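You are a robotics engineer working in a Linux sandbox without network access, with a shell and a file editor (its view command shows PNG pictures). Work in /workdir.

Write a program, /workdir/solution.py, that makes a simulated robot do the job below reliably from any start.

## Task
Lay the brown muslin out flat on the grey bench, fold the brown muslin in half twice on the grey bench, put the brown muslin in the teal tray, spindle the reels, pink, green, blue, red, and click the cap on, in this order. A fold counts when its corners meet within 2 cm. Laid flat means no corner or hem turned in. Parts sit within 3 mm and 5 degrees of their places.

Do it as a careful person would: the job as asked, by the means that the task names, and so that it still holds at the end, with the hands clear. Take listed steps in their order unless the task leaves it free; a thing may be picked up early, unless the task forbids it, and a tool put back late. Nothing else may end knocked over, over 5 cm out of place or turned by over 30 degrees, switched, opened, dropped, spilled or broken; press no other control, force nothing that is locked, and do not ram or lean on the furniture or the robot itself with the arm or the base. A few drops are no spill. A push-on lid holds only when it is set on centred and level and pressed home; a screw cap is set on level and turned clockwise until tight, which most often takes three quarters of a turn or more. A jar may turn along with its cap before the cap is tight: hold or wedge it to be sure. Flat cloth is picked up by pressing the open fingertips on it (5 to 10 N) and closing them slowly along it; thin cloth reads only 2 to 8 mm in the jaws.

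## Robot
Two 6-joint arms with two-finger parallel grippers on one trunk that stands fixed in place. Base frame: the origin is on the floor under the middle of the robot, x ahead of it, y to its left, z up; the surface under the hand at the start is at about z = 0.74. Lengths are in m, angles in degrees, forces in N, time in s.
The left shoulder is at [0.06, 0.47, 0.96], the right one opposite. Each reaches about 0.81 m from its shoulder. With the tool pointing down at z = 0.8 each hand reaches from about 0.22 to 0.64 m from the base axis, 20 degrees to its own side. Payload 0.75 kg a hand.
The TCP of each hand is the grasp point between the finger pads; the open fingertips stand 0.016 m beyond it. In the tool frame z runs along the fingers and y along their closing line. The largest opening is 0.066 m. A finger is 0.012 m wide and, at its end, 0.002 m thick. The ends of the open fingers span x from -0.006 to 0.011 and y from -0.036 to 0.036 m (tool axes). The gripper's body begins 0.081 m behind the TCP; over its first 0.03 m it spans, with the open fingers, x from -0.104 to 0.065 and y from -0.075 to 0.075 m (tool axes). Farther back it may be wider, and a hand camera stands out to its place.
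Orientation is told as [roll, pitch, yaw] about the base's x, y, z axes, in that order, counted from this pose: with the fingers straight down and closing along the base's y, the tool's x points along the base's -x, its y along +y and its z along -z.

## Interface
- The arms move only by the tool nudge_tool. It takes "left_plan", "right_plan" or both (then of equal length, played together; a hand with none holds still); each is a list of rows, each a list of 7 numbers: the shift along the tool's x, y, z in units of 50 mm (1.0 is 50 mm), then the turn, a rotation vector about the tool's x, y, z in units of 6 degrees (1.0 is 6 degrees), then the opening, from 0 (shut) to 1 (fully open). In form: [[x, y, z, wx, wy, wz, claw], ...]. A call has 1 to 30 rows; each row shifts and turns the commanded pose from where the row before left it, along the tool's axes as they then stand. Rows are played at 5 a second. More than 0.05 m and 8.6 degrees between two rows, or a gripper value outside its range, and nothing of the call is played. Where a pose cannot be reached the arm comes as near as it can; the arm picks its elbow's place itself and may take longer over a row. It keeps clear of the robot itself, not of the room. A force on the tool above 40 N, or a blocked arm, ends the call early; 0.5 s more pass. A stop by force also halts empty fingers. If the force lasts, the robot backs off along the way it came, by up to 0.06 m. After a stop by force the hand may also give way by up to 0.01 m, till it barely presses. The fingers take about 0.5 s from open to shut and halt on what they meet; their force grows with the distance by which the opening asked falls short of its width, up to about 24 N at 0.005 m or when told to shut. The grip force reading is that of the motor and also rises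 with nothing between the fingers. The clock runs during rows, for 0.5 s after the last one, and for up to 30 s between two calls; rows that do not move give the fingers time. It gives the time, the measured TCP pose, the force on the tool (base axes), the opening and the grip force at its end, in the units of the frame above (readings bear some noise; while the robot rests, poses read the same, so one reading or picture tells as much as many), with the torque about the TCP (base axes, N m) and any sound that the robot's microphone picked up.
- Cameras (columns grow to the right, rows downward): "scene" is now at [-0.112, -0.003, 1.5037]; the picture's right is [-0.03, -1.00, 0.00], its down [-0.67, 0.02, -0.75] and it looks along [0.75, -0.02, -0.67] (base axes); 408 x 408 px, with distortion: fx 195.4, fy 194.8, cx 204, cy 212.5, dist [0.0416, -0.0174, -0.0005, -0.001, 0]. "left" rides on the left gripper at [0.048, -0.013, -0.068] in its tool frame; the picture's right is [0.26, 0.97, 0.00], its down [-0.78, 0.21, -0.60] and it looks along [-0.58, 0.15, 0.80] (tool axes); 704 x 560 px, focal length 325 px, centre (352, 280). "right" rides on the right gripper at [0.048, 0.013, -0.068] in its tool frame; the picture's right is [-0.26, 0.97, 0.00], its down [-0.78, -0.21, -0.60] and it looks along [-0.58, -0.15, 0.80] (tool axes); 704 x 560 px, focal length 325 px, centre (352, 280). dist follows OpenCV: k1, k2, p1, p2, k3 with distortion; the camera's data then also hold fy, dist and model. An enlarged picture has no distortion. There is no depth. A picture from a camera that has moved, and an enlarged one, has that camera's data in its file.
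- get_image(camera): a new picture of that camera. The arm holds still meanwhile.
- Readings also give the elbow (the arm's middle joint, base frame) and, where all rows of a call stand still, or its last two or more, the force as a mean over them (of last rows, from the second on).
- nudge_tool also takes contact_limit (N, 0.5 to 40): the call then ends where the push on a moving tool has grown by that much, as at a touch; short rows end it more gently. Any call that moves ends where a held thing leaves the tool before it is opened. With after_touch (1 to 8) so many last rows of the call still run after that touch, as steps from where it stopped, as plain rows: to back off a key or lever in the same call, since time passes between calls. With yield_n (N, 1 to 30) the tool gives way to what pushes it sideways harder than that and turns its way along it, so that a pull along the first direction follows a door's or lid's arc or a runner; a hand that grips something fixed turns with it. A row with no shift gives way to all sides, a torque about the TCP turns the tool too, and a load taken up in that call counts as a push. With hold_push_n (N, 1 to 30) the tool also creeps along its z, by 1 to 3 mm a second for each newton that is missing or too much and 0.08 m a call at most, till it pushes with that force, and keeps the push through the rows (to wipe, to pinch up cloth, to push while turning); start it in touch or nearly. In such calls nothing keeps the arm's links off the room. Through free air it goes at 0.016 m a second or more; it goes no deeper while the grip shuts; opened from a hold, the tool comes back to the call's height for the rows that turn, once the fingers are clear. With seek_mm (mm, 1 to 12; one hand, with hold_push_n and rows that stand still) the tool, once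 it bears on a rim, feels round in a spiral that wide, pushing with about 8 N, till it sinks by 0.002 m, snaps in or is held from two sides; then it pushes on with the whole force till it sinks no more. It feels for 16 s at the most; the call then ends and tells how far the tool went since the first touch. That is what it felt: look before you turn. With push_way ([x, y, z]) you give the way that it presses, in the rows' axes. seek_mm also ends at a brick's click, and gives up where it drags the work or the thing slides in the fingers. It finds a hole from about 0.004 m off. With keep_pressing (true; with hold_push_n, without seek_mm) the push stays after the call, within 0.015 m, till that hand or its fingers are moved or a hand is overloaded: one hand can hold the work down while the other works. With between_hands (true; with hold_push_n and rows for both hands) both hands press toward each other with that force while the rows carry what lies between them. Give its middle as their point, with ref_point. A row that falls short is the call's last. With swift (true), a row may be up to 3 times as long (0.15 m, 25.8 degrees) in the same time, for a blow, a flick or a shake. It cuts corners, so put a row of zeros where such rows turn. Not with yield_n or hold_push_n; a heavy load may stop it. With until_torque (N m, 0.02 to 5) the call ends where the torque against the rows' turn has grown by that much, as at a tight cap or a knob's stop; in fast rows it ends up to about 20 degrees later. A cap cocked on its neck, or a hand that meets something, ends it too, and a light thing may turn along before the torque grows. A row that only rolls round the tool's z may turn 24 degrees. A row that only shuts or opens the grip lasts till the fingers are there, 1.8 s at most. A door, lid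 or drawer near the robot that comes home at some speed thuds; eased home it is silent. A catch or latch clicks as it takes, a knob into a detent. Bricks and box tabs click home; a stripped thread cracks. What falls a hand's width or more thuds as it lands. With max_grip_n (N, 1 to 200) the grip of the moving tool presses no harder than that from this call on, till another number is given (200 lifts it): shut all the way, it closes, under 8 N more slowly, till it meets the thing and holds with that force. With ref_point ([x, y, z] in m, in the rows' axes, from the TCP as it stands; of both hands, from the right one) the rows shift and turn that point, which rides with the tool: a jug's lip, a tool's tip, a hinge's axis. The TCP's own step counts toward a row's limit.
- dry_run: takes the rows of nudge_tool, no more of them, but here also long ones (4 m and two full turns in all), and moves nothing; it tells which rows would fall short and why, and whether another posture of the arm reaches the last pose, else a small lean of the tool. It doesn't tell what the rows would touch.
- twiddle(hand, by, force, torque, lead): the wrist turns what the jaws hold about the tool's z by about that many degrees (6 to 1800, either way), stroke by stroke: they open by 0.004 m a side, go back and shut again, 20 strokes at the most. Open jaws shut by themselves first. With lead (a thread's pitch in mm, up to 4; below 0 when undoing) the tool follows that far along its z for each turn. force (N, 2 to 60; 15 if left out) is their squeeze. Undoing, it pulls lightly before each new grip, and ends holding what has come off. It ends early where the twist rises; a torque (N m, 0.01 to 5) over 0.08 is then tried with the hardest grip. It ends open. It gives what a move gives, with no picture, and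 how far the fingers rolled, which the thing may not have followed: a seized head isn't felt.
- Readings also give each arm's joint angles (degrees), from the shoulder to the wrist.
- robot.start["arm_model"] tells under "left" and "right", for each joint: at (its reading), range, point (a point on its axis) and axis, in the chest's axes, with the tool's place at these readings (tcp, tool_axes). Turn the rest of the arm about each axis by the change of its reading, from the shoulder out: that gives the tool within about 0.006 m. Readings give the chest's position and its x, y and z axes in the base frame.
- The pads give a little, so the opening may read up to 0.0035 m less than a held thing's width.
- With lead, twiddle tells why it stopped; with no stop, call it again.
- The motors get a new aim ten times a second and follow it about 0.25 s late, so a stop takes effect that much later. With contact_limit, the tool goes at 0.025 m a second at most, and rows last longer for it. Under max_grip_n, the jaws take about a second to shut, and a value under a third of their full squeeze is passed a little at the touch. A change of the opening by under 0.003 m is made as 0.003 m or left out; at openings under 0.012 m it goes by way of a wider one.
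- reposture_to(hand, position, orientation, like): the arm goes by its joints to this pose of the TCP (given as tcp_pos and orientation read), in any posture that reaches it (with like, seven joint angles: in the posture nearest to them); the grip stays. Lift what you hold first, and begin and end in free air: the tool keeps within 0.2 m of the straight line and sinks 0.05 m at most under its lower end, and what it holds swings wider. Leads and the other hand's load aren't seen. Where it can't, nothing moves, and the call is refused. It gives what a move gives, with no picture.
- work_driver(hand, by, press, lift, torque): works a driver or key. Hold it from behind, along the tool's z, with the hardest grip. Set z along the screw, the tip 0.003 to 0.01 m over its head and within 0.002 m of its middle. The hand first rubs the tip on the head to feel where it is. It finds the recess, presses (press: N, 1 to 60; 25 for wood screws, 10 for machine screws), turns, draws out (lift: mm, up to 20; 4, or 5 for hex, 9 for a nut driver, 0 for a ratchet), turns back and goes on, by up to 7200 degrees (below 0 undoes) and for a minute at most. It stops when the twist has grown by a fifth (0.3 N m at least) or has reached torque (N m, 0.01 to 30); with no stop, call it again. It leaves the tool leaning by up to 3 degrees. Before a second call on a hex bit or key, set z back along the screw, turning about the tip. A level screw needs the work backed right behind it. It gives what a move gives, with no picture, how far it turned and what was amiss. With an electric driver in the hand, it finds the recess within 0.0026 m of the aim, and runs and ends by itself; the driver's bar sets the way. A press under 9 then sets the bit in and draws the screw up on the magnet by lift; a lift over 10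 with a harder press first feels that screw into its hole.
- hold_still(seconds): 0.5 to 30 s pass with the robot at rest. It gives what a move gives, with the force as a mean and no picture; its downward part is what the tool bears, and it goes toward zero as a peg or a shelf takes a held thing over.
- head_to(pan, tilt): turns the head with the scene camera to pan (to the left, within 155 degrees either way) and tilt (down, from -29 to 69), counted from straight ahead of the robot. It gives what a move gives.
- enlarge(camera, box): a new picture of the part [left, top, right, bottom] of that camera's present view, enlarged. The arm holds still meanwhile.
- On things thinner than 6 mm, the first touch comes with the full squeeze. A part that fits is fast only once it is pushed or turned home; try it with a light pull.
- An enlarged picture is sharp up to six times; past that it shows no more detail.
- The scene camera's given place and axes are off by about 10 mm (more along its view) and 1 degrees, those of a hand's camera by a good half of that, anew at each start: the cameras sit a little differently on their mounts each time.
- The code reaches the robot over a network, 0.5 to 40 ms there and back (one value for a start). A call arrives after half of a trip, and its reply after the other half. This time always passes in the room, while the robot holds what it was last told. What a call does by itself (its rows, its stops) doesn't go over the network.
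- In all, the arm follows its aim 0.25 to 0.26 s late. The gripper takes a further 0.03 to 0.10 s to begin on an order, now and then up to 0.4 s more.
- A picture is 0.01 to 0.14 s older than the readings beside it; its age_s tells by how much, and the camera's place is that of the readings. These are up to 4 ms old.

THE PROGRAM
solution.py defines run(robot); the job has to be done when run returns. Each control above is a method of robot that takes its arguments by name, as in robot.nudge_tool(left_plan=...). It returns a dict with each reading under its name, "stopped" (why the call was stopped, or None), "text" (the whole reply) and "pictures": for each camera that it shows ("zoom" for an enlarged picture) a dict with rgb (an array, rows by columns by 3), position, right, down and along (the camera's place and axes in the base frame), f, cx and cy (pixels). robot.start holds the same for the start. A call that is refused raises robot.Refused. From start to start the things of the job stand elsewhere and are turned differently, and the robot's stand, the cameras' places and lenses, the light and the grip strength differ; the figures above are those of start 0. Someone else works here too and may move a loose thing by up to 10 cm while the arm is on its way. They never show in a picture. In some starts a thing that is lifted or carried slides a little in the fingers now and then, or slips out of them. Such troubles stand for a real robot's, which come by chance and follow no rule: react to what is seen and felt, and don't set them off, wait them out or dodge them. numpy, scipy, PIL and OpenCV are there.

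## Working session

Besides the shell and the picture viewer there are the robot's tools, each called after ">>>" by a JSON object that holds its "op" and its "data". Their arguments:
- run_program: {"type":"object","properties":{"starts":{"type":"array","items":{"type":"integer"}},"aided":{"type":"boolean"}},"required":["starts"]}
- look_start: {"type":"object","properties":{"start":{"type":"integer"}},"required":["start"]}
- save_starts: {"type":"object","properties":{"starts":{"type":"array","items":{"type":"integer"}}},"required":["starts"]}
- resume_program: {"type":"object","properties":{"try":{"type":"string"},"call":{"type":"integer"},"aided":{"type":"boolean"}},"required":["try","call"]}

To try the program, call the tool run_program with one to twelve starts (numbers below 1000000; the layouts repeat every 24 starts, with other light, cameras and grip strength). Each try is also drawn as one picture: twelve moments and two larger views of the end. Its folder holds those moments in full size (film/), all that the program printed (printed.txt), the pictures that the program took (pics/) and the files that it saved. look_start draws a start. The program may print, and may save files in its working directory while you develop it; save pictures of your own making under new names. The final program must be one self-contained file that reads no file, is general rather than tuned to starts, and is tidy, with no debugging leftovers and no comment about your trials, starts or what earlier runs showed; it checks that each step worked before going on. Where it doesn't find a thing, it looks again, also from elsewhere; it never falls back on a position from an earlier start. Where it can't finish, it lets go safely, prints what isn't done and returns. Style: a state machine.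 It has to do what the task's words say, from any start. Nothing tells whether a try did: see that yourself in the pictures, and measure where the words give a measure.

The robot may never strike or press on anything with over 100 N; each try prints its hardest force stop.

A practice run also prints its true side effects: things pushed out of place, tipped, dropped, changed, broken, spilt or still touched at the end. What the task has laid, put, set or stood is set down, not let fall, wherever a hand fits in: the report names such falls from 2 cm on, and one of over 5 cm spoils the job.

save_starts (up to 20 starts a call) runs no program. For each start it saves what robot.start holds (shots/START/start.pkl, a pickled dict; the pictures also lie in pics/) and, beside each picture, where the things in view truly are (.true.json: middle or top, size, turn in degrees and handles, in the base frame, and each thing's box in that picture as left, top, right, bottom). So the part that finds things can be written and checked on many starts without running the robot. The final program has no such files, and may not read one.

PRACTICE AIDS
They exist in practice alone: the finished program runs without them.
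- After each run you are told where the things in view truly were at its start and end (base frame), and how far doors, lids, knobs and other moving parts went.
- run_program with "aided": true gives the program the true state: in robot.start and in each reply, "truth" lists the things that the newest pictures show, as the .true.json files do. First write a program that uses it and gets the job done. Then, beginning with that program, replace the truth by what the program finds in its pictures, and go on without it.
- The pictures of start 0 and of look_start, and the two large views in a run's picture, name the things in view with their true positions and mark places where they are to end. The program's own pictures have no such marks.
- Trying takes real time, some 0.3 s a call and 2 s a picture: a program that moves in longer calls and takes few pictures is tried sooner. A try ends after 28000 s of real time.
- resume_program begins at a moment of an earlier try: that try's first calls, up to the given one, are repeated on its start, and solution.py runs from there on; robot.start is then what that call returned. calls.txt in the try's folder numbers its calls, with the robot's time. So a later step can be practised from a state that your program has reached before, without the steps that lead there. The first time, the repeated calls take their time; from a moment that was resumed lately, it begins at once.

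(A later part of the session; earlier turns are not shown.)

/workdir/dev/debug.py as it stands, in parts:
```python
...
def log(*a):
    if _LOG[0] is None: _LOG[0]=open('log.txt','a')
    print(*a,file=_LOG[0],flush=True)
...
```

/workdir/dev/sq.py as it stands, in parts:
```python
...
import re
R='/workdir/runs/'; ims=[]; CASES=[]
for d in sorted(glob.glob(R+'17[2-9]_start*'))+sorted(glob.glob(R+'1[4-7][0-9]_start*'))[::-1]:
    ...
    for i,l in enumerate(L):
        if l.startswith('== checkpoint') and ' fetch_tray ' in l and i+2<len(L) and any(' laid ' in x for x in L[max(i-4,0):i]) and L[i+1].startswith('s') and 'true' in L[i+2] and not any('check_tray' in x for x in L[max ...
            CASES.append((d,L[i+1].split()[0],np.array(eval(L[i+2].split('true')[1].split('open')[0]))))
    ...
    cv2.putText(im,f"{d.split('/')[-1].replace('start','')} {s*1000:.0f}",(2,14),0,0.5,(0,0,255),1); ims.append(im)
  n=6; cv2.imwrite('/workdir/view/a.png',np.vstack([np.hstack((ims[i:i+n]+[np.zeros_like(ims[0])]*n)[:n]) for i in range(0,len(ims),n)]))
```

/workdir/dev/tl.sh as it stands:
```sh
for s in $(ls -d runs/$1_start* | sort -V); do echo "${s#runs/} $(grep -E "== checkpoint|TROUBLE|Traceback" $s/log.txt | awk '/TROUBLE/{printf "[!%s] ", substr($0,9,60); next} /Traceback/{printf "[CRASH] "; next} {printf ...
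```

>>> {"op": "run_program", "data": {"starts": [25,30,31,34,36,37,38,40,41,42,43,44], "aided": true}}

```text
start 25: the program ran to its end; ended at 616 s after 381 calls; force stops 0; side effects: ck tray was pushed out of place; picture: runs/175_start25/film.png
truly, at the start (base frame, m): brown muslin middle [0.48, 0.016, 0.76], its own corners [[0.443, -0.01, 0.741], [0.496, -0.1, 0.745], [0.476, 0.095, 0.772], [0.447, 0.132, 0.742]], 20% lying open; grey bench top [0.68, 0.035, 0.74], turned -90.0 degrees; tray top [0.506, 0.293, 0.745], turned -91.0 degrees; pink lace reel middle [0.473, -0.341, 0.76], turned 76.0 degrees; green lace reel middle [0.354, -0.195, 0.76], turned -47.0 degrees; blue lace reel middle [0.304, -0.316, 0.756], turned -174.0 degrees; red lace reel middle [0.383, -0.383, 0.756], turned 93.0 degrees; wooden end cap middle [0.519, -0.163, 0.751], turned 178.0 degrees; small project board middle [0.47, -0.27, 0.744], turned -90.0 degrees; reel spindle middle [0.56, -0.245, 0.805], turned -90.0 degrees
truly, at the end (base frame, m): brown muslin middle [0.459, 0.086, 0.754], its own corners [[0.503, 0.028, 0.741], [0.44, -0.024, 0.741], [0.454, 0.117, 0.741], [0.452, 0.293, 0.748]], 30% lying open; grey bench top [0.68, 0.035, 0.74], turned -90.0 degrees; tray top [0.418, 0.573, 0.745], turned -89.0 degrees; pink lace reel middle [0.473, -0.341, 0.76], turned 76.0 degrees; green lace reel middle [0.354, -0.195, 0.76], turned -47.0 degrees; blue lace reel middle [0.304, -0.316, 0.756], turned -174.0 degrees; red lace reel middle [0.383, -0.383, 0.756], turned 93.0 degrees; wooden end cap middle [0.519, -0.163, 0.751], turned 178.0 degrees; teal tray middle [0.418, 0.573, 0.755], turned -89.0 degrees; small project board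 middle [0.47, -0.27, 0.744], turned -90.0 degrees; reel spindle middle [0.56, -0.245, 0.805], turned -90.0 degrees; yellow t-shirt middle [0.644, 0.549, 0.772], its own corners (two of the hem, then the upper outer ends) [[0.569, 0.539, 0.742], [0.637, 0.553, 0.741], [0.692, 0.451, 0.741], [0.588, 0.626, 0.741]], the middle of its top edge [0.727, 0.527, 0.745], 20% lying open

start 30: the program ran to its end; ended at 579 s after 350 calls; force stops 0; side effects: ck tray was pushed out of place; picture: runs/175_start30/film.png
truly, at the start (base frame, m): brown muslin middle [0.471, -0.005, 0.76], its own corners [[0.436, 0.01, 0.741], [0.426, -0.118, 0.742], [0.465, 0.052, 0.764], [0.549, 0.134, 0.741]], 23% lying open; grey bench top [0.68, 0.035, 0.74], turned -90.0 degrees; tray top [0.457, 0.343, 0.745], turned -86.0 degrees; pink lace reel middle [0.308, -0.251, 0.757], turned -164.0 degrees; green lace reel middle [0.35, -0.157, 0.756], turned -19.0 degrees; blue lace reel middle [0.469, -0.185, 0.76], turned 165.0 degrees; red lace reel middle [0.4, -0.252, 0.76], turned 3.0 degrees; wooden end cap middle [0.396, -0.362, 0.757], turned -49.0 degrees; small project board middle [0.47, -0.27, 0.744], turned -90.0 degrees; reel spindle middle [0.56, -0.245, 0.805], turned -90.0 degrees; teal tray middle [0.457, 0.343, 0.755], turned -86.0 degrees
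truly, at the end (base frame, m): brown muslin middle [0.501, 0.111, 0.743], its own corners [[0.538, 0.286, 0.741], [0.328, 0.26, 0.741], [0.367, 0.002, 0.75], [0.532, 0.035, 0.741]], 63% lying open; grey bench top [0.68, 0.035, 0.74], turned -90.0 degrees; tray top [0.416, 0.573, 0.745], turned -90.0 degrees; pink lace reel middle [0.308, -0.251, 0.757], turned -164.0 degrees; green lace reel middle [0.35, -0.157, 0.756], turned -19.0 degrees; blue lace reel middle [0.469, -0.185, 0.76], turned 165.0 degrees; red lace reel middle [0.4, -0.252, 0.76], turned 3.0 degrees; wooden end cap middle [0.396, -0.362, 0.757], turned -49.0 degrees; teal tray middle [0.416, 0.573, 0.755], turned -90.0 degrees; small project board middle [0.47, -0.27, 0.744], turned -90.0 degrees; reel spindle middle [0.56, -0.245, 0.805], turned -90.0 degrees; yellow t-shirt middle [0.643, 0.549, 0.772], its own corners (two of the hem, then the upper outer ends) [[0.566, 0.542, 0.742], [0.637, 0.553, 0.741], [0.692, 0.451, 0.741], [0.588, 0.626, 0.741]], the middle of its top edge [0.727, 0.527, 0.745], 20% lying open

start 31: the program ran to its end; ended at 600 s after 375 calls; force stops 0; side effects: ck tray was pushed out of place; picture: runs/175_start31/film.png
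truly, at the start (base frame, m): brown muslin middle [0.558, -0.026, 0.764], its own corners [[0.521, -0.032, 0.741], [0.589, -0.116, 0.747], [0.533, 0.034, 0.784], [0.508, 0.091, 0.741]], 18% lying open; grey bench top [0.68, 0.035, 0.74], turned -90.0 degrees; tray top [0.477, 0.278, 0.745], turned -99.0 degrees; pink lace reel middle [0.453, -0.347, 0.76], turned 80.0 degrees; green lace reel middle [0.328, -0.155, 0.756], turned -33.0 degrees; blue lace reel middle [0.612, -0.324, 0.76], turned 91.0 degrees; red lace reel middle [0.31, -0.372, 0.757], turned 111.0 degrees; wooden end cap middle [0.449, -0.158, 0.748], turned -96.0 degrees; small project board middle [0.47, -0.27, 0.744], turned -90.0 degrees; reel spindle middle [0.56, -0.245, 0.805], turned -90.0 degrees; teal tray middle [0.477, 0.278, 0.755], turned -99.0 degrees
truly, at the end (base frame, m): brown muslin middle [0.448, 0.32, 0.759], its own corners [[0.399, 0.235, 0.74], [0.417, 0.223, 0.755], [0.475, 0.275, 0.741], [0.389, 0.23, 0.74]], 17% lying open; grey bench top [0.68, 0.035, 0.74], turned -90.0 degrees; tray top [0.419, 0.57, 0.745], turned -90.0 degrees; pink lace reel middle [0.453, -0.347, 0.76], turned 80.0 degrees; green lace reel middle [0.328, -0.155, 0.756], turned -33.0 degrees; blue lace reel middle [0.612, -0.324, 0.76], turned 91.0 degrees; red lace reel middle [0.31, -0.372, 0.757], turned 111.0 degrees; wooden end cap middle [0.449, -0.158, 0.748], turned -96.0 degrees; teal tray middle [0.419, 0.57, 0.755], turned -90.0 degrees; small project board middle [0.47, -0.27, 0.744], turned -90.0 degrees; reel spindle middle [0.56, -0.245, 0.805], turned -90.0 degrees; yellow t-shirt middle [0.644, 0.549, 0.772], its own corners (two of the hem, then the upper outer ends)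 [[0.569, 0.538, 0.741], [0.637, 0.553, 0.741], [0.692, 0.451, 0.741], [0.588, 0.625, 0.741]], the middle of its top edge [0.727, 0.527, 0.745], 20% lying open

start 34: the program ran to its end; ended at 591 s after 379 calls; force stops 0; side effects: ck tray was pushed out of place; picture: runs/175_start34/film.png
truly, at the start (base frame, m): brown muslin middle [0.487, -0.021, 0.762], its own corners [[0.445, -0.031, 0.741], [0.497, -0.125, 0.753], [0.475, 0.052, 0.773], [0.453, 0.102, 0.741]], 18% lying open; grey bench top [0.68, 0.035, 0.74], turned -90.0 degrees; tray top [0.443, 0.359, 0.745], turned -84.0 degrees; pink lace reel middle [0.483, -0.353, 0.76], turned -169.0 degrees; green lace reel middle [0.309, -0.229, 0.757], turned -21.0 degrees; blue lace reel middle [0.462, -0.165, 0.757], turned -96.0 degrees; red lace reel middle [0.38, -0.345, 0.76], turned 31.0 degrees; wooden end cap middle [0.405, -0.193, 0.757], turned -166.0 degrees; small project board middle [0.47, -0.27, 0.744], turned -90.0 degrees; reel spindle middle [0.56, -0.245, 0.805], turned -90.0 degrees; teal tray middle [0.443, 0.359, 0.755], turned -84.0 degrees
truly, at the end (base frame, m): brown muslin middle [0.505, 0.133, 0.743], its own corners [[0.529, 0.29, 0.742], [0.35, 0.292, 0.742], [0.359, 0.025, 0.749], [0.55, 0.025, 0.741]], 64% lying open; grey bench top [0.68, 0.035, 0.74], turned -90.0 degrees; tray top [0.419, 0.572, 0.745], turned -90.0 degrees; pink lace reel middle [0.483, -0.353, 0.76], turned -169.0 degrees; green lace reel middle [0.309, -0.229, 0.757], turned -21.0 degrees; blue lace reel middle [0.462, -0.165, 0.757], turned -96.0 degrees; red lace reel middle [0.38, -0.345, 0.76], turned 31.0 degrees; wooden end cap middle [0.405, -0.193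, 0.757], turned -166.0 degrees; teal tray middle [0.419, 0.572, 0.755], turned -90.0 degrees; small project board middle [0.47, -0.27, 0.744], turned -90.0 degrees; reel spindle middle [0.56, -0.245, 0.805], turned -90.0 degrees; yellow t-shirt middle [0.643, 0.551, 0.772], its own corners (two of the hem, then the upper outer ends) [[0.564, 0.548, 0.741], [0.636, 0.553, 0.741], [0.692, 0.451, 0.741], [0.589, 0.628, 0.741]], the middle of its top edge [0.727, 0.527, 0.745], 20% lying open

start 36: the program ran to its end; ended at 548 s after 350 calls; force stops 0; side effects: none; picture: runs/175_start36/film.png
truly, at the start (base frame, m): brown muslin middle [0.494, 0.033, 0.765], its own corners [[0.455, 0.028, 0.743], [0.511, -0.055, 0.751], [0.499, 0.109, 0.772], [0.479, 0.162, 0.741]], 17% lying open; grey bench top [0.63, 0.085, 0.74], turned -90.0 degrees; tray top [0.469, 0.299, 0.745], turned -88.0 degrees; pink lace reel middle [0.295, -0.105, 0.756], turned 167.0 degrees; green lace reel middle [0.37, -0.334, 0.756], turned 179.0 degrees; blue lace reel middle [0.344, -0.193, 0.76], turned -66.0 degrees; red lace reel middle [0.32, -0.268, 0.76], turned -90.0 degrees; wooden end cap middle [0.37, -0.09, 0.749], turned -159.0 degrees; small project board middle [0.42, -0.22, 0.744], turned -90.0 degrees; reel spindle middle [0.51, -0.195, 0.805], turned -90.0 degrees; teal tray middle [0.469, 0.299, 0.755], turned -88.0 degrees
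truly, at the end (base frame, m): brown muslin middle [0.453, 0.013, 0.758], its own corners [[0.505, -0.044, 0.741], [0.512, -0.036, 0.744], [0.509, -0.034, 0.742], [0.512, -0.035, 0.741]], 14% lying open; grey bench top [0.63, 0.085, 0.74], turned -90.0 degrees; tray top [0.451, 0.308, 0.745], turned -90.0 degrees; pink lace reel middle [0.295, -0.105, 0.756], turned 167.0 degrees; green lace reel middle [0.37, -0.334, 0.756], turned 179.0 degrees; blue lace reel middle [0.344, -0.193, 0.76], turned -66.0 degrees; red lace reel middle [0.32, -0.268, 0.76], turned -90.0 degrees; wooden end cap middle [0.37, -0.09, 0.749], turned -159.0 degrees; small project board middle [0.42, -0.22, 0.744], turned -90.0 degrees; teal tray middle [0.451, 0.308, 0.755], turned -90.0 degrees; reel spindle middle [0.51, -0.195, 0.805], turned -90.0 degrees; yellow t-shirt middle [0.601, 0.595, 0.771], its own corners (two of the hem, then the upper outer ends) [[0.539, 0.567, 0.741], [0.6, 0.6, 0.741], [0.652, 0.498, 0.741], [0.533, 0.669, 0.741]], the middle of its top edge [0.684, 0.579, 0.745], 19% lying open

start 37: the program ran to its end; ended at 585 s after 349 calls; force stops 1, the hardest at 40 N; side effects: ck tray was pushed out of place; picture: runs/175_start37/film.png
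truly, at the start (base frame, m): brown muslin middle [0.556, 0.032, 0.765], its own corners [[0.524, 0.027, 0.741], [0.567, -0.067, 0.743], [0.54, 0.102, 0.772], [0.579, 0.158, 0.758]], 17% lying open; grey bench top [0.68, 0.035, 0.74], turned -90.0 degrees; tray top [0.516, 0.29, 0.745], turned -95.0 degrees; pink lace reel middle [0.518, -0.381, 0.757], turned 26.0 degrees; green lace reel middle [0.324, -0.22, 0.76], turned -131.0 degrees; blue lace reel middle [0.429, -0.17, 0.759], turned 108.0 degrees; red lace reel middle [0.349, -0.378, 0.757], turned 78.0 degrees; wooden end cap middle [0.486, -0.254, 0.757], turned -21.0 degrees; small project board middle [0.47, -0.27, 0.744], turned -90.0 degrees; reel spindle middle [0.56, -0.245, 0.805], turned -90.0 degrees; teal tray middle [0.516, 0.29, 0.755], turned -95.0 degrees
truly, at the end (base frame, m): brown muslin middle [0.536, 0.055, 0.761], its own corners [[0.517, 0.003, 0.746], [0.537, 0.017, 0.751], [0.539, 0.056, 0.741], [0.537, -0.008, 0.756]], 17% lying open; grey bench top [0.68, 0.035, 0.74], turned -90.0 degrees; tray top [0.414, 0.575, 0.745], turned -89.0 degrees; pink lace reel middle [0.518, -0.381, 0.757], turned 26.0 degrees; green lace reel middle [0.324, -0.22, 0.76], turned -131.0 degrees; blue lace reel middle [0.429, -0.17, 0.759], turned 108.0 degrees; red lace reel middle [0.349, -0.378, 0.757], turned 78.0 degrees; wooden end cap middle [0.486, -0.254, 0.757], turned -21.0 degrees; teal tray middle [0.414, 0.575, 0.755], turned -89.0 degrees; small project board middle [0.47, -0.27, 0.744], turned -90.0 degrees; reel spindle middle [0.56, -0.245, 0.805], turned -90.0 degrees; yellow t-shirt middle [0.643, 0.549, 0.772], its own corners (two of the hem, then the upper outer ends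) [[0.564, 0.545, 0.741], [0.636, 0.553, 0.741], [0.692, 0.451, 0.741], [0.588, 0.626, 0.741]], the middle of its top edge [0.727, 0.527, 0.745], 20% lying open

start 38: the program ran to its end; ended at 617 s after 379 calls; force stops 0; side effects: ck tray was pushed out of place; picture: runs/175_start38/film.png
truly, at the start (base frame, m): brown muslin middle [0.536, 0.073, 0.763], its own corners [[0.502, 0.062, 0.741], [0.557, -0.037, 0.756], [0.5, 0.121, 0.789], [0.489, 0.205, 0.746]], 18% lying open; grey bench top [0.68, 0.035, 0.74], turned -90.0 degrees; tray top [0.434, 0.324, 0.745], turned -90.0 degrees; pink lace reel middle [0.422, -0.282, 0.76], turned -176.0 degrees; green lace reel middle [0.311, -0.159, 0.756], turned -144.0 degrees; blue lace reel middle [0.392, -0.385, 0.756], turned -86.0 degrees; red lace reel middle [0.314, -0.298, 0.758], turned -81.0 degrees; wooden end cap middle [0.47, -0.183, 0.757], turned -60.0 degrees; small project board middle [0.47, -0.27, 0.744], turned -90.0 degrees; reel spindle middle [0.56, -0.245, 0.805], turned -90.0 degrees; teal tray middle [0.434, 0.324, 0.755], turned -90.0 degrees
truly, at the end (base frame, m): brown muslin middle [0.553, 0.155, 0.746], its own corners [[0.342, 0.255, 0.748], [0.547, 0.284, 0.755], [0.574, -0.056, 0.741], [0.566, 0.228, 0.757]], 35% lying open; grey bench top [0.68, 0.035, 0.74], turned -90.0 degrees; tray top [0.418, 0.577, 0.745], turned -89.0 degrees; pink lace reel middle [0.422, -0.282, 0.76], turned -176.0 degrees; green lace reel middle [0.311, -0.159, 0.756], turned -144.0 degrees; blue lace reel middle [0.392, -0.385, 0.756], turned -86.0 degrees; red lace reel middle [0.314, -0.298, 0.758], turned -81.0 degrees; wooden end cap middle [0.47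, -0.183, 0.757], turned -60.0 degrees; teal tray middle [0.418, 0.577, 0.755], turned -89.0 degrees; small project board middle [0.47, -0.27, 0.744], turned -90.0 degrees; reel spindle middle [0.56, -0.245, 0.805], turned -90.0 degrees; yellow t-shirt middle [0.643, 0.549, 0.772], its own corners (two of the hem, then the upper outer ends) [[0.564, 0.545, 0.741], [0.636, 0.553, 0.741], [0.692, 0.451, 0.741], [0.588, 0.626, 0.741]], the middle of its top edge [0.727, 0.527, 0.745], 20% lying open

start 40: the program ran to its end; ended at 580 s after 367 calls; force stops 0; side effects: ck tray was pushed out of place; picture: runs/175_start40/film.png
truly, at the start (base frame, m): brown muslin middle [0.507, 0.04, 0.765], its own corners [[0.472, 0.026, 0.741], [0.534, -0.045, 0.751], [0.489, 0.104, 0.775], [0.5, 0.169, 0.741]], 18% lying open; grey bench top [0.63, 0.085, 0.74], turned -90.0 degrees; tray top [0.42, 0.323, 0.745], turned -84.0 degrees; pink lace reel middle [0.382, -0.332, 0.757], turned -99.0 degrees; green lace reel middle [0.323, -0.126, 0.76], turned 29.0 degrees; blue lace reel middle [0.413, -0.108, 0.756], turned -99.0 degrees; red lace reel middle [0.32, -0.222, 0.76], turned 176.0 degrees; wooden end cap middle [0.415, -0.243, 0.757], turned 53.0 degrees; small project board middle [0.42, -0.22, 0.744], turned -90.0 degrees; reel spindle middle [0.51, -0.195, 0.805], turned -90.0 degrees; teal tray middle [0.42, 0.323, 0.755], turned -84.0 degrees
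truly, at the end (base frame, m): brown muslin middle [0.46, 0.115, 0.744], its own corners [[0.334, -0.078, 0.741], [0.52, -0.011, 0.741], [0.513, 0.299, 0.742], [0.28, 0.272, 0.741]], 73% lying open; grey bench top [0.63, 0.085, 0.74], turned -90.0 degrees; tray top [0.369, 0.628, 0.745], turned -88.0 degrees; pink lace reel middle [0.382, -0.332, 0.757], turned -99.0 degrees; green lace reel middle [0.323, -0.126, 0.76], turned 29.0 degrees; blue lace reel middle [0.413, -0.108, 0.756], turned -99.0 degrees; red lace reel middle [0.32, -0.222, 0.76], turned 176.0 degrees; wooden end cap middle [0.415, -0.243, 0.757], turned 53.0 degrees; teal tray middle [0.369, 0.628, 0.755], turned -88.0 degrees; small project board middle [0.42, -0.22, 0.744], turned -90.0 degrees; reel spindle middle [0.51, -0.195, 0.805], turned -90.0 degrees; yellow t-shirt middle [0.597, 0.609, 0.769], its own corners (two of the hem, then the upper outer ends) [[0.534, 0.571, 0.75], [0.592, 0.602, 0.742], [0.643, 0.501, 0.741], [0.554, 0.701, 0.741]], the middle of its top edge [0.677, 0.576, 0.745], 21% lying open

start 41: the program ran to its end; ended at 574 s after 346 calls; force stops 0; side effects: ck tray was pushed out of place; picture: runs/175_start41/film.png
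truly, at the start (base frame, m): brown muslin middle [0.483, 0.081, 0.763], its own corners [[0.438, 0.056, 0.741], [0.481, -0.051, 0.742], [0.446, 0.114, 0.768], [0.502, 0.198, 0.746]], 22% lying open; grey bench top [0.68, 0.035, 0.74], turned -90.0 degrees; tray top [0.481, 0.286, 0.745], turned -82.0 degrees; pink lace reel middle [0.483, -0.343, 0.76], turned 43.0 degrees; green lace reel middle [0.391, -0.169, 0.758], turned 172.0 degrees; blue lace reel middle [0.315, -0.155, 0.756], turned 89.0 degrees; red lace reel middle [0.476, -0.255, 0.76], turned -13.0 degrees; wooden end cap middle [0.372, -0.3, 0.757], turned 140.0 degrees; small project board middle [0.47, -0.27, 0.744], turned -90.0 degrees; teal tray middle [0.481, 0.286, 0.755], turned -82.0 degrees; reel spindle middle [0.56, -0.245, 0.805], turned -90.0 degrees
truly, at the end (base frame, m): brown muslin middle [0.553, 0.107, 0.747], its own corners [[0.531, -0.026, 0.746], [0.617, 0.004, 0.741], [0.447, 0.243, 0.743], [0.549, 0.29, 0.741]], 39% lying open; grey bench top [0.68, 0.035, 0.74], turned -90.0 degrees; tray top [0.421, 0.573, 0.745], turned -90.0 degrees; pink lace reel middle [0.483, -0.343, 0.76], turned 43.0 degrees; green lace reel middle [0.391, -0.169, 0.758], turned 172.0 degrees; blue lace reel middle [0.315, -0.155, 0.756], turned 89.0 degrees; red lace reel middle [0.476, -0.255, 0.76], turned -13.0 degrees; wooden end cap middle [0.372, -0.3, 0.757], turned 140.0 degrees; teal tray middle [0.421, 0.573, 0.755], turned -90.0 degrees; small project board middle [0.47, -0.27, 0.744], turned -90.0 degrees; reel spindle middle [0.56, -0.245, 0.805], turned -90.0 degrees; yellow t-shirt middle [0.644, 0.559, 0.769], its own corners (two of the hem, then the upper outer ends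) [[0.564, 0.546, 0.742], [0.636, 0.553, 0.741], [0.692, 0.451, 0.741], [0.602, 0.648, 0.741]], the middle of its top edge [0.727, 0.526, 0.745], 22% lying open

start 42: the program ran to its end; ended at 576 s after 361 calls; force stops 0; side effects: ck tray was pushed out of place; picture: runs/175_start42/film.png
truly, at the start (base frame, m): brown muslin middle [0.442, 0.028, 0.764], its own corners [[0.412, 0.024, 0.741], [0.451, -0.078, 0.75], [0.426, 0.111, 0.777], [0.479, 0.165, 0.741]], 15% lying open; grey bench top [0.63, 0.085, 0.74], turned -90.0 degrees; tray top [0.453, 0.354, 0.745], turned -92.0 degrees; pink lace reel middle [0.418, -0.336, 0.756], turned -163.0 degrees; green lace reel middle [0.291, -0.165, 0.76], turned 147.0 degrees; blue lace reel middle [0.373, -0.242, 0.76], turned 72.0 degrees; red lace reel middle [0.301, -0.269, 0.76], turned -107.0 degrees; wooden end cap middle [0.553, -0.289, 0.757], turned -84.0 degrees; small project board middle [0.42, -0.22, 0.744], turned -90.0 degrees; reel spindle middle [0.51, -0.195, 0.805], turned -90.0 degrees
truly, at the end (base frame, m): brown muslin middle [0.405, 0.11, 0.743], its own corners [[0.33, 0.278, 0.741], [0.31, 0.264, 0.741], [0.327, -0.05, 0.747], [0.327, -0.043, 0.758]], 47% lying open; grey bench top [0.63, 0.085, 0.74], turned -90.0 degrees; tray top [0.37, 0.623, 0.745], turned -90.0 degrees; pink lace reel middle [0.418, -0.336, 0.756], turned -163.0 degrees; green lace reel middle [0.291, -0.165, 0.76], turned 147.0 degrees; blue lace reel middle [0.373, -0.242, 0.76], turned 72.0 degrees; red lace reel middle [0.301, -0.269, 0.76], turned -107.0 degrees; teal tray middle [0.37, 0.623, 0.755], turned -90.0 degrees; small project board middle [0.42, -0.22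, 0.744], turned -90.0 degrees; reel spindle middle [0.51, -0.195, 0.805], turned -90.0 degrees; yellow t-shirt middle [0.593, 0.607, 0.77], its own corners (two of the hem, then the upper outer ends) [[0.513, 0.597, 0.742], [0.586, 0.603, 0.741], [0.642, 0.501, 0.741], [0.546, 0.69, 0.741]], the middle of its top edge [0.677, 0.577, 0.745], 21% lying open

start 43: the program ran to its end; ended at 586 s after 361 calls; force stops 0; side effects: ck tray was pushed out of place; picture: runs/175_start43/film.png
truly, at the start (base frame, m): brown muslin middle [0.472, 0.108, 0.766], its own corners [[0.431, 0.092, 0.741], [0.494, 0.01, 0.752], [0.453, 0.162, 0.796], [0.479, 0.238, 0.746]], 18% lying open; grey bench top [0.63, 0.085, 0.74], turned -90.0 degrees; tray top [0.458, 0.297, 0.745], turned -63.0 degrees; pink lace reel middle [0.425, -0.319, 0.759], turned -63.0 degrees; green lace reel middle [0.317, -0.107, 0.756], turned -150.0 degrees; blue lace reel middle [0.41, -0.172, 0.76], turned -90.0 degrees; red lace reel middle [0.279, -0.321, 0.758], turned -3.0 degrees; wooden end cap middle [0.569, -0.278, 0.757], turned 135.0 degrees; small project board middle [0.42, -0.22, 0.744], turned -90.0 degrees; reel spindle middle [0.51, -0.195, 0.805], turned -90.0 degrees; teal tray middle [0.458, 0.297, 0.755], turned -63.0 degrees
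truly, at the end (base frame, m): brown muslin middle [0.343, 0.09, 0.747], its own corners [[0.276, -0.028, 0.741], [0.277, -0.015, 0.741], [0.212, 0.097, 0.738], [0.215, 0.123, 0.736]], 31% lying open; grey bench top [0.63, 0.085, 0.74], turned -90.0 degrees; tray top [0.37, 0.626, 0.745], turned -90.0 degrees; pink lace reel middle [0.425, -0.319, 0.759], turned -63.0 degrees; green lace reel middle [0.317, -0.107, 0.756], turned -150.0 degrees; blue lace reel middle [0.41, -0.172, 0.76], turned -90.0 degrees; red lace reel middle [0.279, -0.321, 0.758], turned -3.0 degrees; teal tray middle [0.37, 0.626, 0.755], turned -90.0 degrees; small project board middle [0.42, -0.22, 0.744], turned -90.0 degrees; reel spindle middle [0.51, -0.195, 0.805], turned -90.0 degrees; yellow t-shirt middle [0.594, 0.608, 0.77], its own corners (two of the hem, then the upper outer ends) [[0.513, 0.597, 0.742], [0.586, 0.603, 0.741], [0.642, 0.501, 0.741], [0.551, 0.696, 0.741]], the middle of its top edge [0.677, 0.576, 0.745], 21% lying open

start 44: the program ran to its end; ended at 565 s after 328 calls; force stops 0; side effects: ck tray was pushed out of place; picture: runs/175_start44/film.png
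truly, at the start (base frame, m): brown muslin middle [0.53, 0.101, 0.764], its own corners [[0.493, 0.093, 0.741], [0.552, -0.003, 0.757], [0.513, 0.171, 0.765], [0.495, 0.212, 0.775]], 17% lying open; tray top [0.447, 0.331, 0.745], turned -82.0 degrees; pink lace reel middle [0.407, -0.306, 0.76], turned -104.0 degrees; green lace reel middle [0.397, -0.206, 0.76], turned -52.0 degrees; blue lace reel middle [0.404, -0.112, 0.757], turned -173.0 degrees; red lace reel middle [0.307, -0.249, 0.76], turned 153.0 degrees; wooden end cap middle [0.603, -0.273, 0.749], turned 30.0 degrees; small project board middle [0.42, -0.22, 0.744], turned -90.0 degrees; reel spindle middle [0.51, -0.195, 0.805], turned -90.0 degrees; teal tray middle [0.447, 0.331, 0.755], turned -82.0 degrees
truly, at the end (base frame, m): brown muslin middle [0.339, 0.051, 0.755], its own corners [[0.272, -0.021, 0.748], [0.28, -0.016, 0.741], [0.286, -0.025, 0.745], [0.272, -0.015, 0.741]], 20% lying open; grey bench top [0.63, 0.085, 0.74], turned -90.0 degrees; tray top [0.364, 0.621, 0.745], turned -89.0 degrees; pink lace reel middle [0.407, -0.306, 0.76], turned -104.0 degrees; green lace reel middle [0.397, -0.206, 0.76], turned -52.0 degrees; blue lace reel middle [0.404, -0.112, 0.757], turned -173.0 degrees; red lace reel middle [0.307, -0.249, 0.76], turned 153.0 degrees; teal tray middle [0.364, 0.621, 0.755], turned -89.0 degrees; small project board middle [0.42, -0.22, 0.744], turned -90.0 degrees; reel spindle middle [0.51, -0.195, 0.805], turned -90.0 degrees; yellow t-shirt middle [0.593, 0.599, 0.772], its own corners (two of the hem, then the upper outer ends) [[0.514, 0.595, 0.741], [0.586, 0.603, 0.741], [0.642, 0.501, 0.741], [0.538, 0.676, 0.741]], the middle of its top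 edge [0.677, 0.577, 0.745], 20% lying open
```

```bash
cd /workdir; bash dev/tl.sh 175 | cut -c1-700; for s in runs/175_*; do echo $s; grep -E "pleat|laid|neat |corners|bite|folded 2|  lifted \[-?[0-9]+\.|STOP|PLATFORM" $s/log.txt | cut -c1-120 | sed 's/ low .*top/ top/'; done
```

```text
175_start25 mta@66 sp@89 tri@149 sp@183 oh@214 sp@239 fold_once@239 [!fold_once the muslin no longer lies flat] spread@240 fold_once@240 [!fold_once the muslin no longer lies flat] spread@241 oh@278 sp@302 fold_once@302 fold_twice@345 neaten@393 fetch_tray@393 fetch_tray@410 stow@410 check_tray@445 mta@445 mta@490 sp@506 [!spread the muslin slipped out of the fingers] spread@615 
175_start30 mta@67 sp@89 tri@150 sp@194 oh@232 sp@256 fold_once@256 fold_twice@301 neaten@350 fetch_tray@350 fetch_tray@367 stow@367 check_tray@405 mta@405 mta@461 sp@477 tri@543 mta@578 
175_start31 mta@65 sp@89 tri@160 sp@196 oh@239 sp@264 fold_once@264 fold_twice@304 neaten@356 fetch_tray@356 fetch_tray@372 stow@372 check_tray@411 mta@411 mta@447 sp@464 [!spread the muslin does not trail out] spread@599 
175_start34 mta@67 sp@87 tri@144 sp@179 oh@222 sp@246 fold_once@246 fold_twice@289 [!fold_twice the fingers did not catch all layers] spread@341 [!spread the fingers did not catch the top layer] spread@392 [!spread the fingers did not catch the top layer] spread@435 tri@504 sp@538 mta@590 
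175_start36 mta@66 sp@91 tri@147 sp@185 oh@225 sp@248 sp@297 oh@332 sp@356 fold_once@356 fold_twice@400 neaten@449 fetch_tray@449 fetch_tray@468 stow@468 check_tray@512 mta@512 mta@548 
175_start37 mta@66 mta@112 sp@129 tri@192 [!spread the other hand is in the way] spread@203 tri@264 sp@301 oh@339 sp@362 oh@402 [!spread the muslin has not opened out] spread@416 tri@483 sp@517 tri@573 [!spread the muslin is out of reach] spread@585 
175_start38 mta@66 mta@104 sp@120 tri@181 mta@217 mta@258 sp@276 tri@369 [!spread the other hand is in the way] spread@380 tri@449 sp@498 tri@581 mta@616 
175_start40 mta@66 sp@88 tri@144 sp@182 oh@218 sp@241 fold_once@241 fold_twice@283 neaten@332 fetch_tray@332 fetch_tray@349 stow@349 check_tray@386 mta@386 mta@425 sp@443 tri@545 mta@580 
175_start41 mta@67 mta@112 sp@131 tri@197 sp@234 sp@284 sp@327 sp@378 tri@441 sp@477 tri@539 mta@574 
175_start42 mta@66 sp@87 tri@154 [!spread the other hand is in the way] spread@175 tri@242 sp@282 oh@318 sp@342 fold_once@342 fold_twice@386 [!fold_twice the fingers did not catch all layers] spread@439 [!spread the fingers did not catch the top layer] spread@500 [!spread the fingers did not catch the top layer] spread@576 
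175_start43 mta@66 [!mta the muslin is not where it was seen] mta@94 [!mta the muslin is not where it was seen] mta@105 [!mta the muslin is not where it was seen] mta@116 mta@156 sp@174 tri@274 sp@313 tri@376 sp@416 oh@456 sp@480 fold_once@480 fold_twice@522 neaten@585 fetch_tray@585 mta@585 
175_start44 mta@66 mta@122 sp@138 tri@239 sp@279 tri@334 sp@378 oh@411 sp@435 fold_once@435 fold_twice@476 neaten@532 fetch_tray@564 mta@564 
runs/175_start25
   folded 2 [-47.0, -8.0, -81.0, 34.0] 0.81
   lifted [-4.0, 349.0, -9.0] [-4.0, 349.0, -6.0] top 0.96
  pleat 0.051 -0.002
  pleat shut [247 t373.0] right tip[0.3508, 0.0624, 0.7475] lean24 F[-0.3, 0.4, 0.0] w0.0032
   lifted [-4.0, 16.0, -3.0] [6.0, 1.0, -2.0] [-3.0, 22.0, 5.0] top 0.9
   laid [-5.0, -7.0, 3.0] [-2.0, 5.0, 1.0] [3.0, -4.0, 15.0] top 0.7
   folded 2 [4.0, -2.0, 11.0, 5.0] 1.07
   folded 2 [4.0, -2.0, 11.0, 5.0] 1.07
  bite 0.02 0.053 [0.343, -0.019]
  bite 0.02 0.052 [0.341, -0.023]
   corners [9.0, 11.0, 17.0] [4.0, 4.0, 1.0] [16.0, 17.0, 32.0] top 
   lifted [8.0, 12.0, 16.0] [4.0, 4.0, 1.0] [26.0, 29.0, 31.0] top 1.04
   laid [-4.0, 0.0, 20.0] [-4.0, 2.0, 4.0] [-1.0, 24.0, 35.0] top 0.788
   folded 2 [-29.0, -12.0, -24.0, -40.0] 0.76
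   folded 2 [-62.0, -41.0, -84.0, -5.0] 0.65
   STOP 356 stopped in row 4 (left hand): the held thing left the tool; the commanded pose is now the measured one
   STOP 357 stopped in row 4 (left hand): the held thing left the tool; the commanded pose is now the measured one
runs/175_start30
   folded 2 [-38.0, 35.0, 20.0, -45.0] 0.98
   lifted [3.0, 349.0, -8.0] [18.0, 352.0, -2.0] top 0.96
  pleat 0.056 -0.003
  pleat shut [201 t329.0] right tip[0.3514, 0.0559, 0.7465] lean24 F[-1.6, -5.4, 2.5] w0.0034
   lifted [-1.0, 16.0, -1.0] [4.0, 9.0, -1.0] [1.0, 29.0, 3.0] top 0.96
   laid [-3.0, 0.0, 1.0] [-2.0, 7.0, 0.0] [-1.0, 1.0, 10.0] top 0.75
   folded 2 [5.0, -1.0, 8.0, -0.0] 1.05
   folded 2 [5.0, -0.0, 8.0, -0.0] 1.05
  bite 0.02 0.053 [0.344, -0.014]
  bite 0.02 0.049 [0.34, -0.017]
   corners [0.0, 0.0, 8.0] [1.0, 1.0, 6.0] [9.0, 7.0, 26.0] top 0.78
   lifted [0.0, 0.0, 8.0] [1.0, 2.0, 6.0] [9.0, 10.0, 25.0] top 1.041
   laid [6.0, 3.0, 5.0] [2.0, 6.0, 6.0] [7.0, 14.0, 20.0] top 0.783
   folded 2 [-2.0, 5.0, -58.0, -42.0] 0.77
   STOP 262 stopped in row 6 (left hand): the held thing left the tool; the commanded pose is now the measured one
   folded 2 [-39.0, -62.0, -105.0, -16.0] 0.61
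   STOP 303 stopped in row 8 (left hand): the held thing left the tool; the commanded pose is now the measured one
runs/175_start31
   folded 2 [-49.0, -39.0, -50.0, 18.0] 0.8
   STOP 69 stopped in row 8 (left hand): the held thing left the tool; the commanded pose is now the measured one
   STOP 146 stopped in row 6 (right hand): the held thing left the tool; the commanded pose is now the measured one
   lifted [-7.0, 352.0, -10.0] [-0.0, 354.0, -11.0] top 0.963
  pleat 0.05 -0.001
  pleat shut [218 t334.9] right tip[0.3517, 0.0585, 0.7468] lean24 F[-1.6, -2.2, 5.1] w0.0035
   lifted [0.0, 15.0, -2.0] [6.0, 6.0, 0.0] [-3.0, 15.0, -1.0] top 0.96
   laid [-2.0, -2.0, 3.0] [-1.0, 5.0, 0.0] [-1.0, -5.0, 6.0] top 0.753
   folded 2 [4.0, 0.0, 7.0, 4.0] 1.06
   folded 2 [3.0, 0.0, 7.0, 4.0] 1.06
  bite 0.02 0.057 [0.342, -0.017]
  bite 0.02 0.053 [0.34, -0.023]
   corners [8.0, 8.0, 26.0] [2.0, 1.0, 1.0] [6.0, 4.0, 32.0] top 0.7
   lifted [8.0, 9.0, 25.0] [3.0, 1.0, 0.0] [7.0, 7.0, 31.0] top 1.046
   laid [-6.0, -6.0, 24.0] [1.0, 9.0, 6.0] [-3.0, -3.0, 24.0] top 0.78
   folded 2 [14.0, -5.0, -21.0, -85.0] 0.68
   folded 2 [-3.0, -4.0, -19.0, -90.0] 0.57
runs/175_start34
   folded 2 [-75.0, -31.0, -59.0, 33.0] 0.77
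   lifted [6.0, 348.0, -13.0] [10.0, 355.0, -8.0] top 0.963
  pleat 0.046 -0.001
  pleat shut [206 t317.7] right tip[0.3585, 0.0566, 0.7465] lean24 F[-1.7, -4.3, 3.9] w0.0112
  pleat shut [217 t327.9] right tip[0.3576, 0.0556, 0.7464] lean24 F[2.2, 3.3, -0.1] w0.0
   STOP 244 stopped in row 2 (left hand): the held thing left the tool; the commanded pose is now the measured one
   STOP 300 stopped in row 8 (left hand): the held thing left the tool; the commanded pose is now the measured one
runs/175_start36
   folded 2 [-63.0, -2.0, -77.0, 31.0] 0.7
   lifted [9.0, 353.0, -11.0] [18.0, 351.0, -6.0] top 0.958
  pleat 0.046 -0.001
  pleat shut [280 t428.9] right tip[0.3381, 0.1049, 0.7473] lean27 F[2.7, 8.0, 0.2] w0.0031
   lifted [-5.0, 22.0, 4.0] [2.0, -8.0, 4.0] [0.0, 9.0, 0.0] top 0.963
   laid [-1.0, -6.0, 4.0] [6.0, -2.0, 0.0] [-3.0, -2.0, 3.0] top 0.7
   folded 2 [8.0, -1.0, 8.0, 4.0] 1.06
   folded 2 [8.0, -0.0, 8.0, 5.0] 1.06
  bite 0.02 0.053 [0.301, -0.015]
  bite 0.02 0.051 [0.299, -0.019]
   corners [-2.0, -6.0, 12.0] [2.0, 3.0, -7.0] [-1.0, -4.0, 3.0] top
   lifted [-2.0, -6.0, 14.0] [2.0, 2.0, -7.0] [-2.0, -4.0, 3.0] top 1.0
   laid [6.0, -4.0, 10.0] [-5.0, 17.0, -3.0] [2.0, 1.0, 0.0] top 0.773
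   folded 2 [-2.0, 11.0, -30.0, -54.0] 0.73
runs/175_start37
   folded 2 [6.0, -66.0, -39.0, -31.0] 0.58
   STOP 203 stopped in row 6 (right hand): the held thing left the tool; the commanded pose is now the measured one
   STOP 219 stopped in row 6 (right hand): the force on the tool passed its limit at 40 N (the readings are from after t
   STOP 258 stopped in row 6 (left hand): the held thing left the tool; the commanded pose is now the measured one
   STOP 259 stopped in row 5 (left hand): the held thing left the tool; the commanded pose is now the measured one
   STOP 260 stopped in row 4 (left hand): the held thing left the tool; the commanded pose is now the measured one
runs/175_start38
   STOP 55 stopped in row 4 (right hand): the held thing left the tool; the commanded pose is now the measured one
   folded 2 [-15.0, 141.0, -140.0, 210.0] 1.24
   STOP 101 stopped in row 6 (right hand): the held thing left the tool; the commanded pose is now the measured one
   STOP 282 stopped in row 4 (left hand): the held thing left the tool; the commanded pose is now the measured one
runs/175_start40
   folded 2 [-2.0, -22.0, -80.0, -37.0] 0.83
   lifted [24.0, 348.0, -11.0] [22.0, 352.0, -1.0] top 0.961
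  pleat 0.045 -0.001
  pleat shut [204 t311.5] right tip[0.3362, 0.1113, 0.7473] lean29 F[-0.7, -4.7, 2.1] w0.0034
   lifted [1.0, 21.0, 1.0] [8.0, 10.0, 1.0] [3.0, 29.0, 7.0] top 0.961
   laid [-5.0, 1.0, 2.0] [-0.0, 8.0, 1.0] [-2.0, 4.0, 11.0] top 0.75
   folded 2 [7.0, -1.0, 6.0, 2.0] 1.06
   folded 2 [7.0, -0.0, 7.0, 2.0] 1.06
  bite 0.02 0.054 [0.3, -0.016]
  bite 0.02 0.049 [0.297, -0.02]
   corners [1.0, 2.0, 0.0] [5.0, 7.0, 0.0] [8.0, 11.0, 25.0] top 0.786
   lifted [1.0, 2.0, -1.0] [5.0, 7.0, -1.0] [9.0, 12.0, 25.0] top 1.039
   laid [8.0, 1.0, 0.0] [2.0, 7.0, 3.0] [15.0, 12.0, 21.0] top 0.786
   folded 2 [24.0, -15.0, -52.0, 14.0] 0.95
   folded 2 [-6.0, -21.0, -107.0, -61.0] 0.57
   STOP 299 stopped in row 8 (left hand): the held thing left the tool; the commanded pose is now the measured one
runs/175_start41
   folded 2 [28.0, -1.0, 25.0, -1.0] 1.19
   STOP 158 stopped in row 6 (right hand): the held thing left the tool; the commanded pose is now the measured one
runs/175_start42
   folded 2 [-63.0, 20.0, -86.0, -19.0] 0.75
   STOP 69 stopped in row 8 (left hand): the held thing left the tool; the commanded pose is now the measured one
   STOP 115 stopped in row 7 (left hand): the held thing left the tool; the commanded pose is now the measured one
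   STOP 116 stopped in row 3 (left hand): the held thing left the tool; the commanded pose is now the measured one
   lifted [3.0, 6.0, 2.0] [-20.0, 6.0, 0.0] top 0.957
  pleat 0.041 -0.001
  pleat shut [258 t417.2] right tip[0.3397, 0.1129, 0.749] lean29 F[-0.6, -0.5, 9.6] w0.0076
  pleat shut [271 t427.2] right tip[0.3419, 0.1113, 0.7481] lean29 F[2.3, -0.7, 16.2] w0.0
   STOP 306 stopped in row 4 (left hand): the held thing left the tool; the commanded pose is now the measured one
   STOP 329 stopped in row 5 (right hand): the held thing left the tool; the commanded pose is now the measured one
runs/175_start43
   STOP 86 stopped in row 5 (right hand): the held thing left the tool; the commanded pose is now the measured one
   folded 2 [-31.0, -40.0, -4.0, 7.0] 0.98
   STOP 204 stopped in row 8 (left hand): the held thing left the tool; the commanded pose is now the measured one
   lifted [39.0, 341.0, -8.0] [38.0, 344.0, 0.0] top 0.96
  pleat 0.045 -0.001
  pleat shut [347 t560.4] right tip[0.3371, 0.1139, 0.7502] lean29 F[0.1, 2.0, -0.8] w0.0074
   lifted [-54.0, 36.0, 38.0] [-45.0, 17.0, 44.0] [53.0, 80.0, 0.0] top
   laid [64.0, -125.0, 3.0] [65.0, -112.0, 3.0] [3.0, 26.0, -2.0] top 0
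   folded 2 [-3.0, -8.0, -2.0, 50.0] 1.27
runs/175_start44
   folded 2 [-12.0, -57.0, -16.0, -43.0] 0.7
   lifted [1.0, 15.0, 17.0] [-19.0, 13.0, 3.0] top 0.957
  pleat 0.052 -0.001
  pleat shut [296 t507.7] right tip[0.34, 0.1082, 0.748] lean29 F[2.4, 3.9, 3.6] w0.0065
   lifted [-18.0, 0.0, 11.0] [-3.0, 3.0, -1.0] [-8.0, -16.0, 23.0] top 
   laid [10.0, -13.0, 5.0] [-1.0, -3.0, 1.0] [16.0, -12.0, -2.0] top
  bite 0.017 0.059 [0.289, -0.007]
  bite 0.017 0.059 [0.286, -0.009]
   corners [1.0, -1.0, -1.0] [4.0, 3.0, -5.0] [12.0, 11.0, -4.0] top
   lifted [1.0, -1.0, -1.0] [4.0, 3.0, -6.0] [3.0, 12.0, -20.0] top 
   neat [-14.0, 4.0, 3.0] [-6.0, 9.0, -4.0] [-14.0, 10.0, -4.0] top 
   folded 2 [-28.0, -9.0, 7.0, -63.0] 0.81
```

```bash
cd /workdir; export OMP_NUM_THREADS=1; cat > /tmp/v.py <<'E'
import re,cv2,numpy as np,glob,os
rows=[]
for s in ('174_start12','175_start25','175_start30','175_start31','175_start36','175_start40','175_start44'):
    d='/workdir/runs/'+s; L=open(d+'/log.txt').read().splitlines()
    a=[int(l.split()[2]) for l in L if l.startswith('== checkpoint') and (' stow ' in l or (' neaten ' in l and '44' in s))][0]
    b=[int(l.split()[2]) for l in L if l.startswith('== checkpoint') and (' check_tray ' in l or (' fetch_tray ' in l and '44' in s))][0]+3
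    fs=sorted([f for f in glob.glob(d+'/[shg][0-9]*.png') if a<=int(re.findall(r'(\d+)\.png',f)[0])<=b],key=lambda f:int(re.findall(r'(\d+)\.png',f)[0]))
    fs=[f for f in fs if f.split('/')[-1][0]!='s']+[[f for f in fs if f.split('/')[-1][0]=='s'][-1]]
    ims=[]
    for f in fs[-4:]:
        im=cv2.imread(f); k=300/max(im.shape[:2]); im=cv2.resize(im,None,fx=k,fy=k,interpolation=cv2.INTER_AREA); o=np.zeros((300,300,3),np.uint8); o[:im.shape[0],:im.shape[1]]=im
        cv2.putText(o,s[-2:]+':'+os.path.basename(f)[:-4],(2,14),0,0.55,(0,0,255),2); ims.append(o)
    rows.append(np.vstack(ims))
cv2.imwrite('/workdir/view/a.png',np.hstack(rows))
E
python /tmp/v.py
```

```text
(no output)
```

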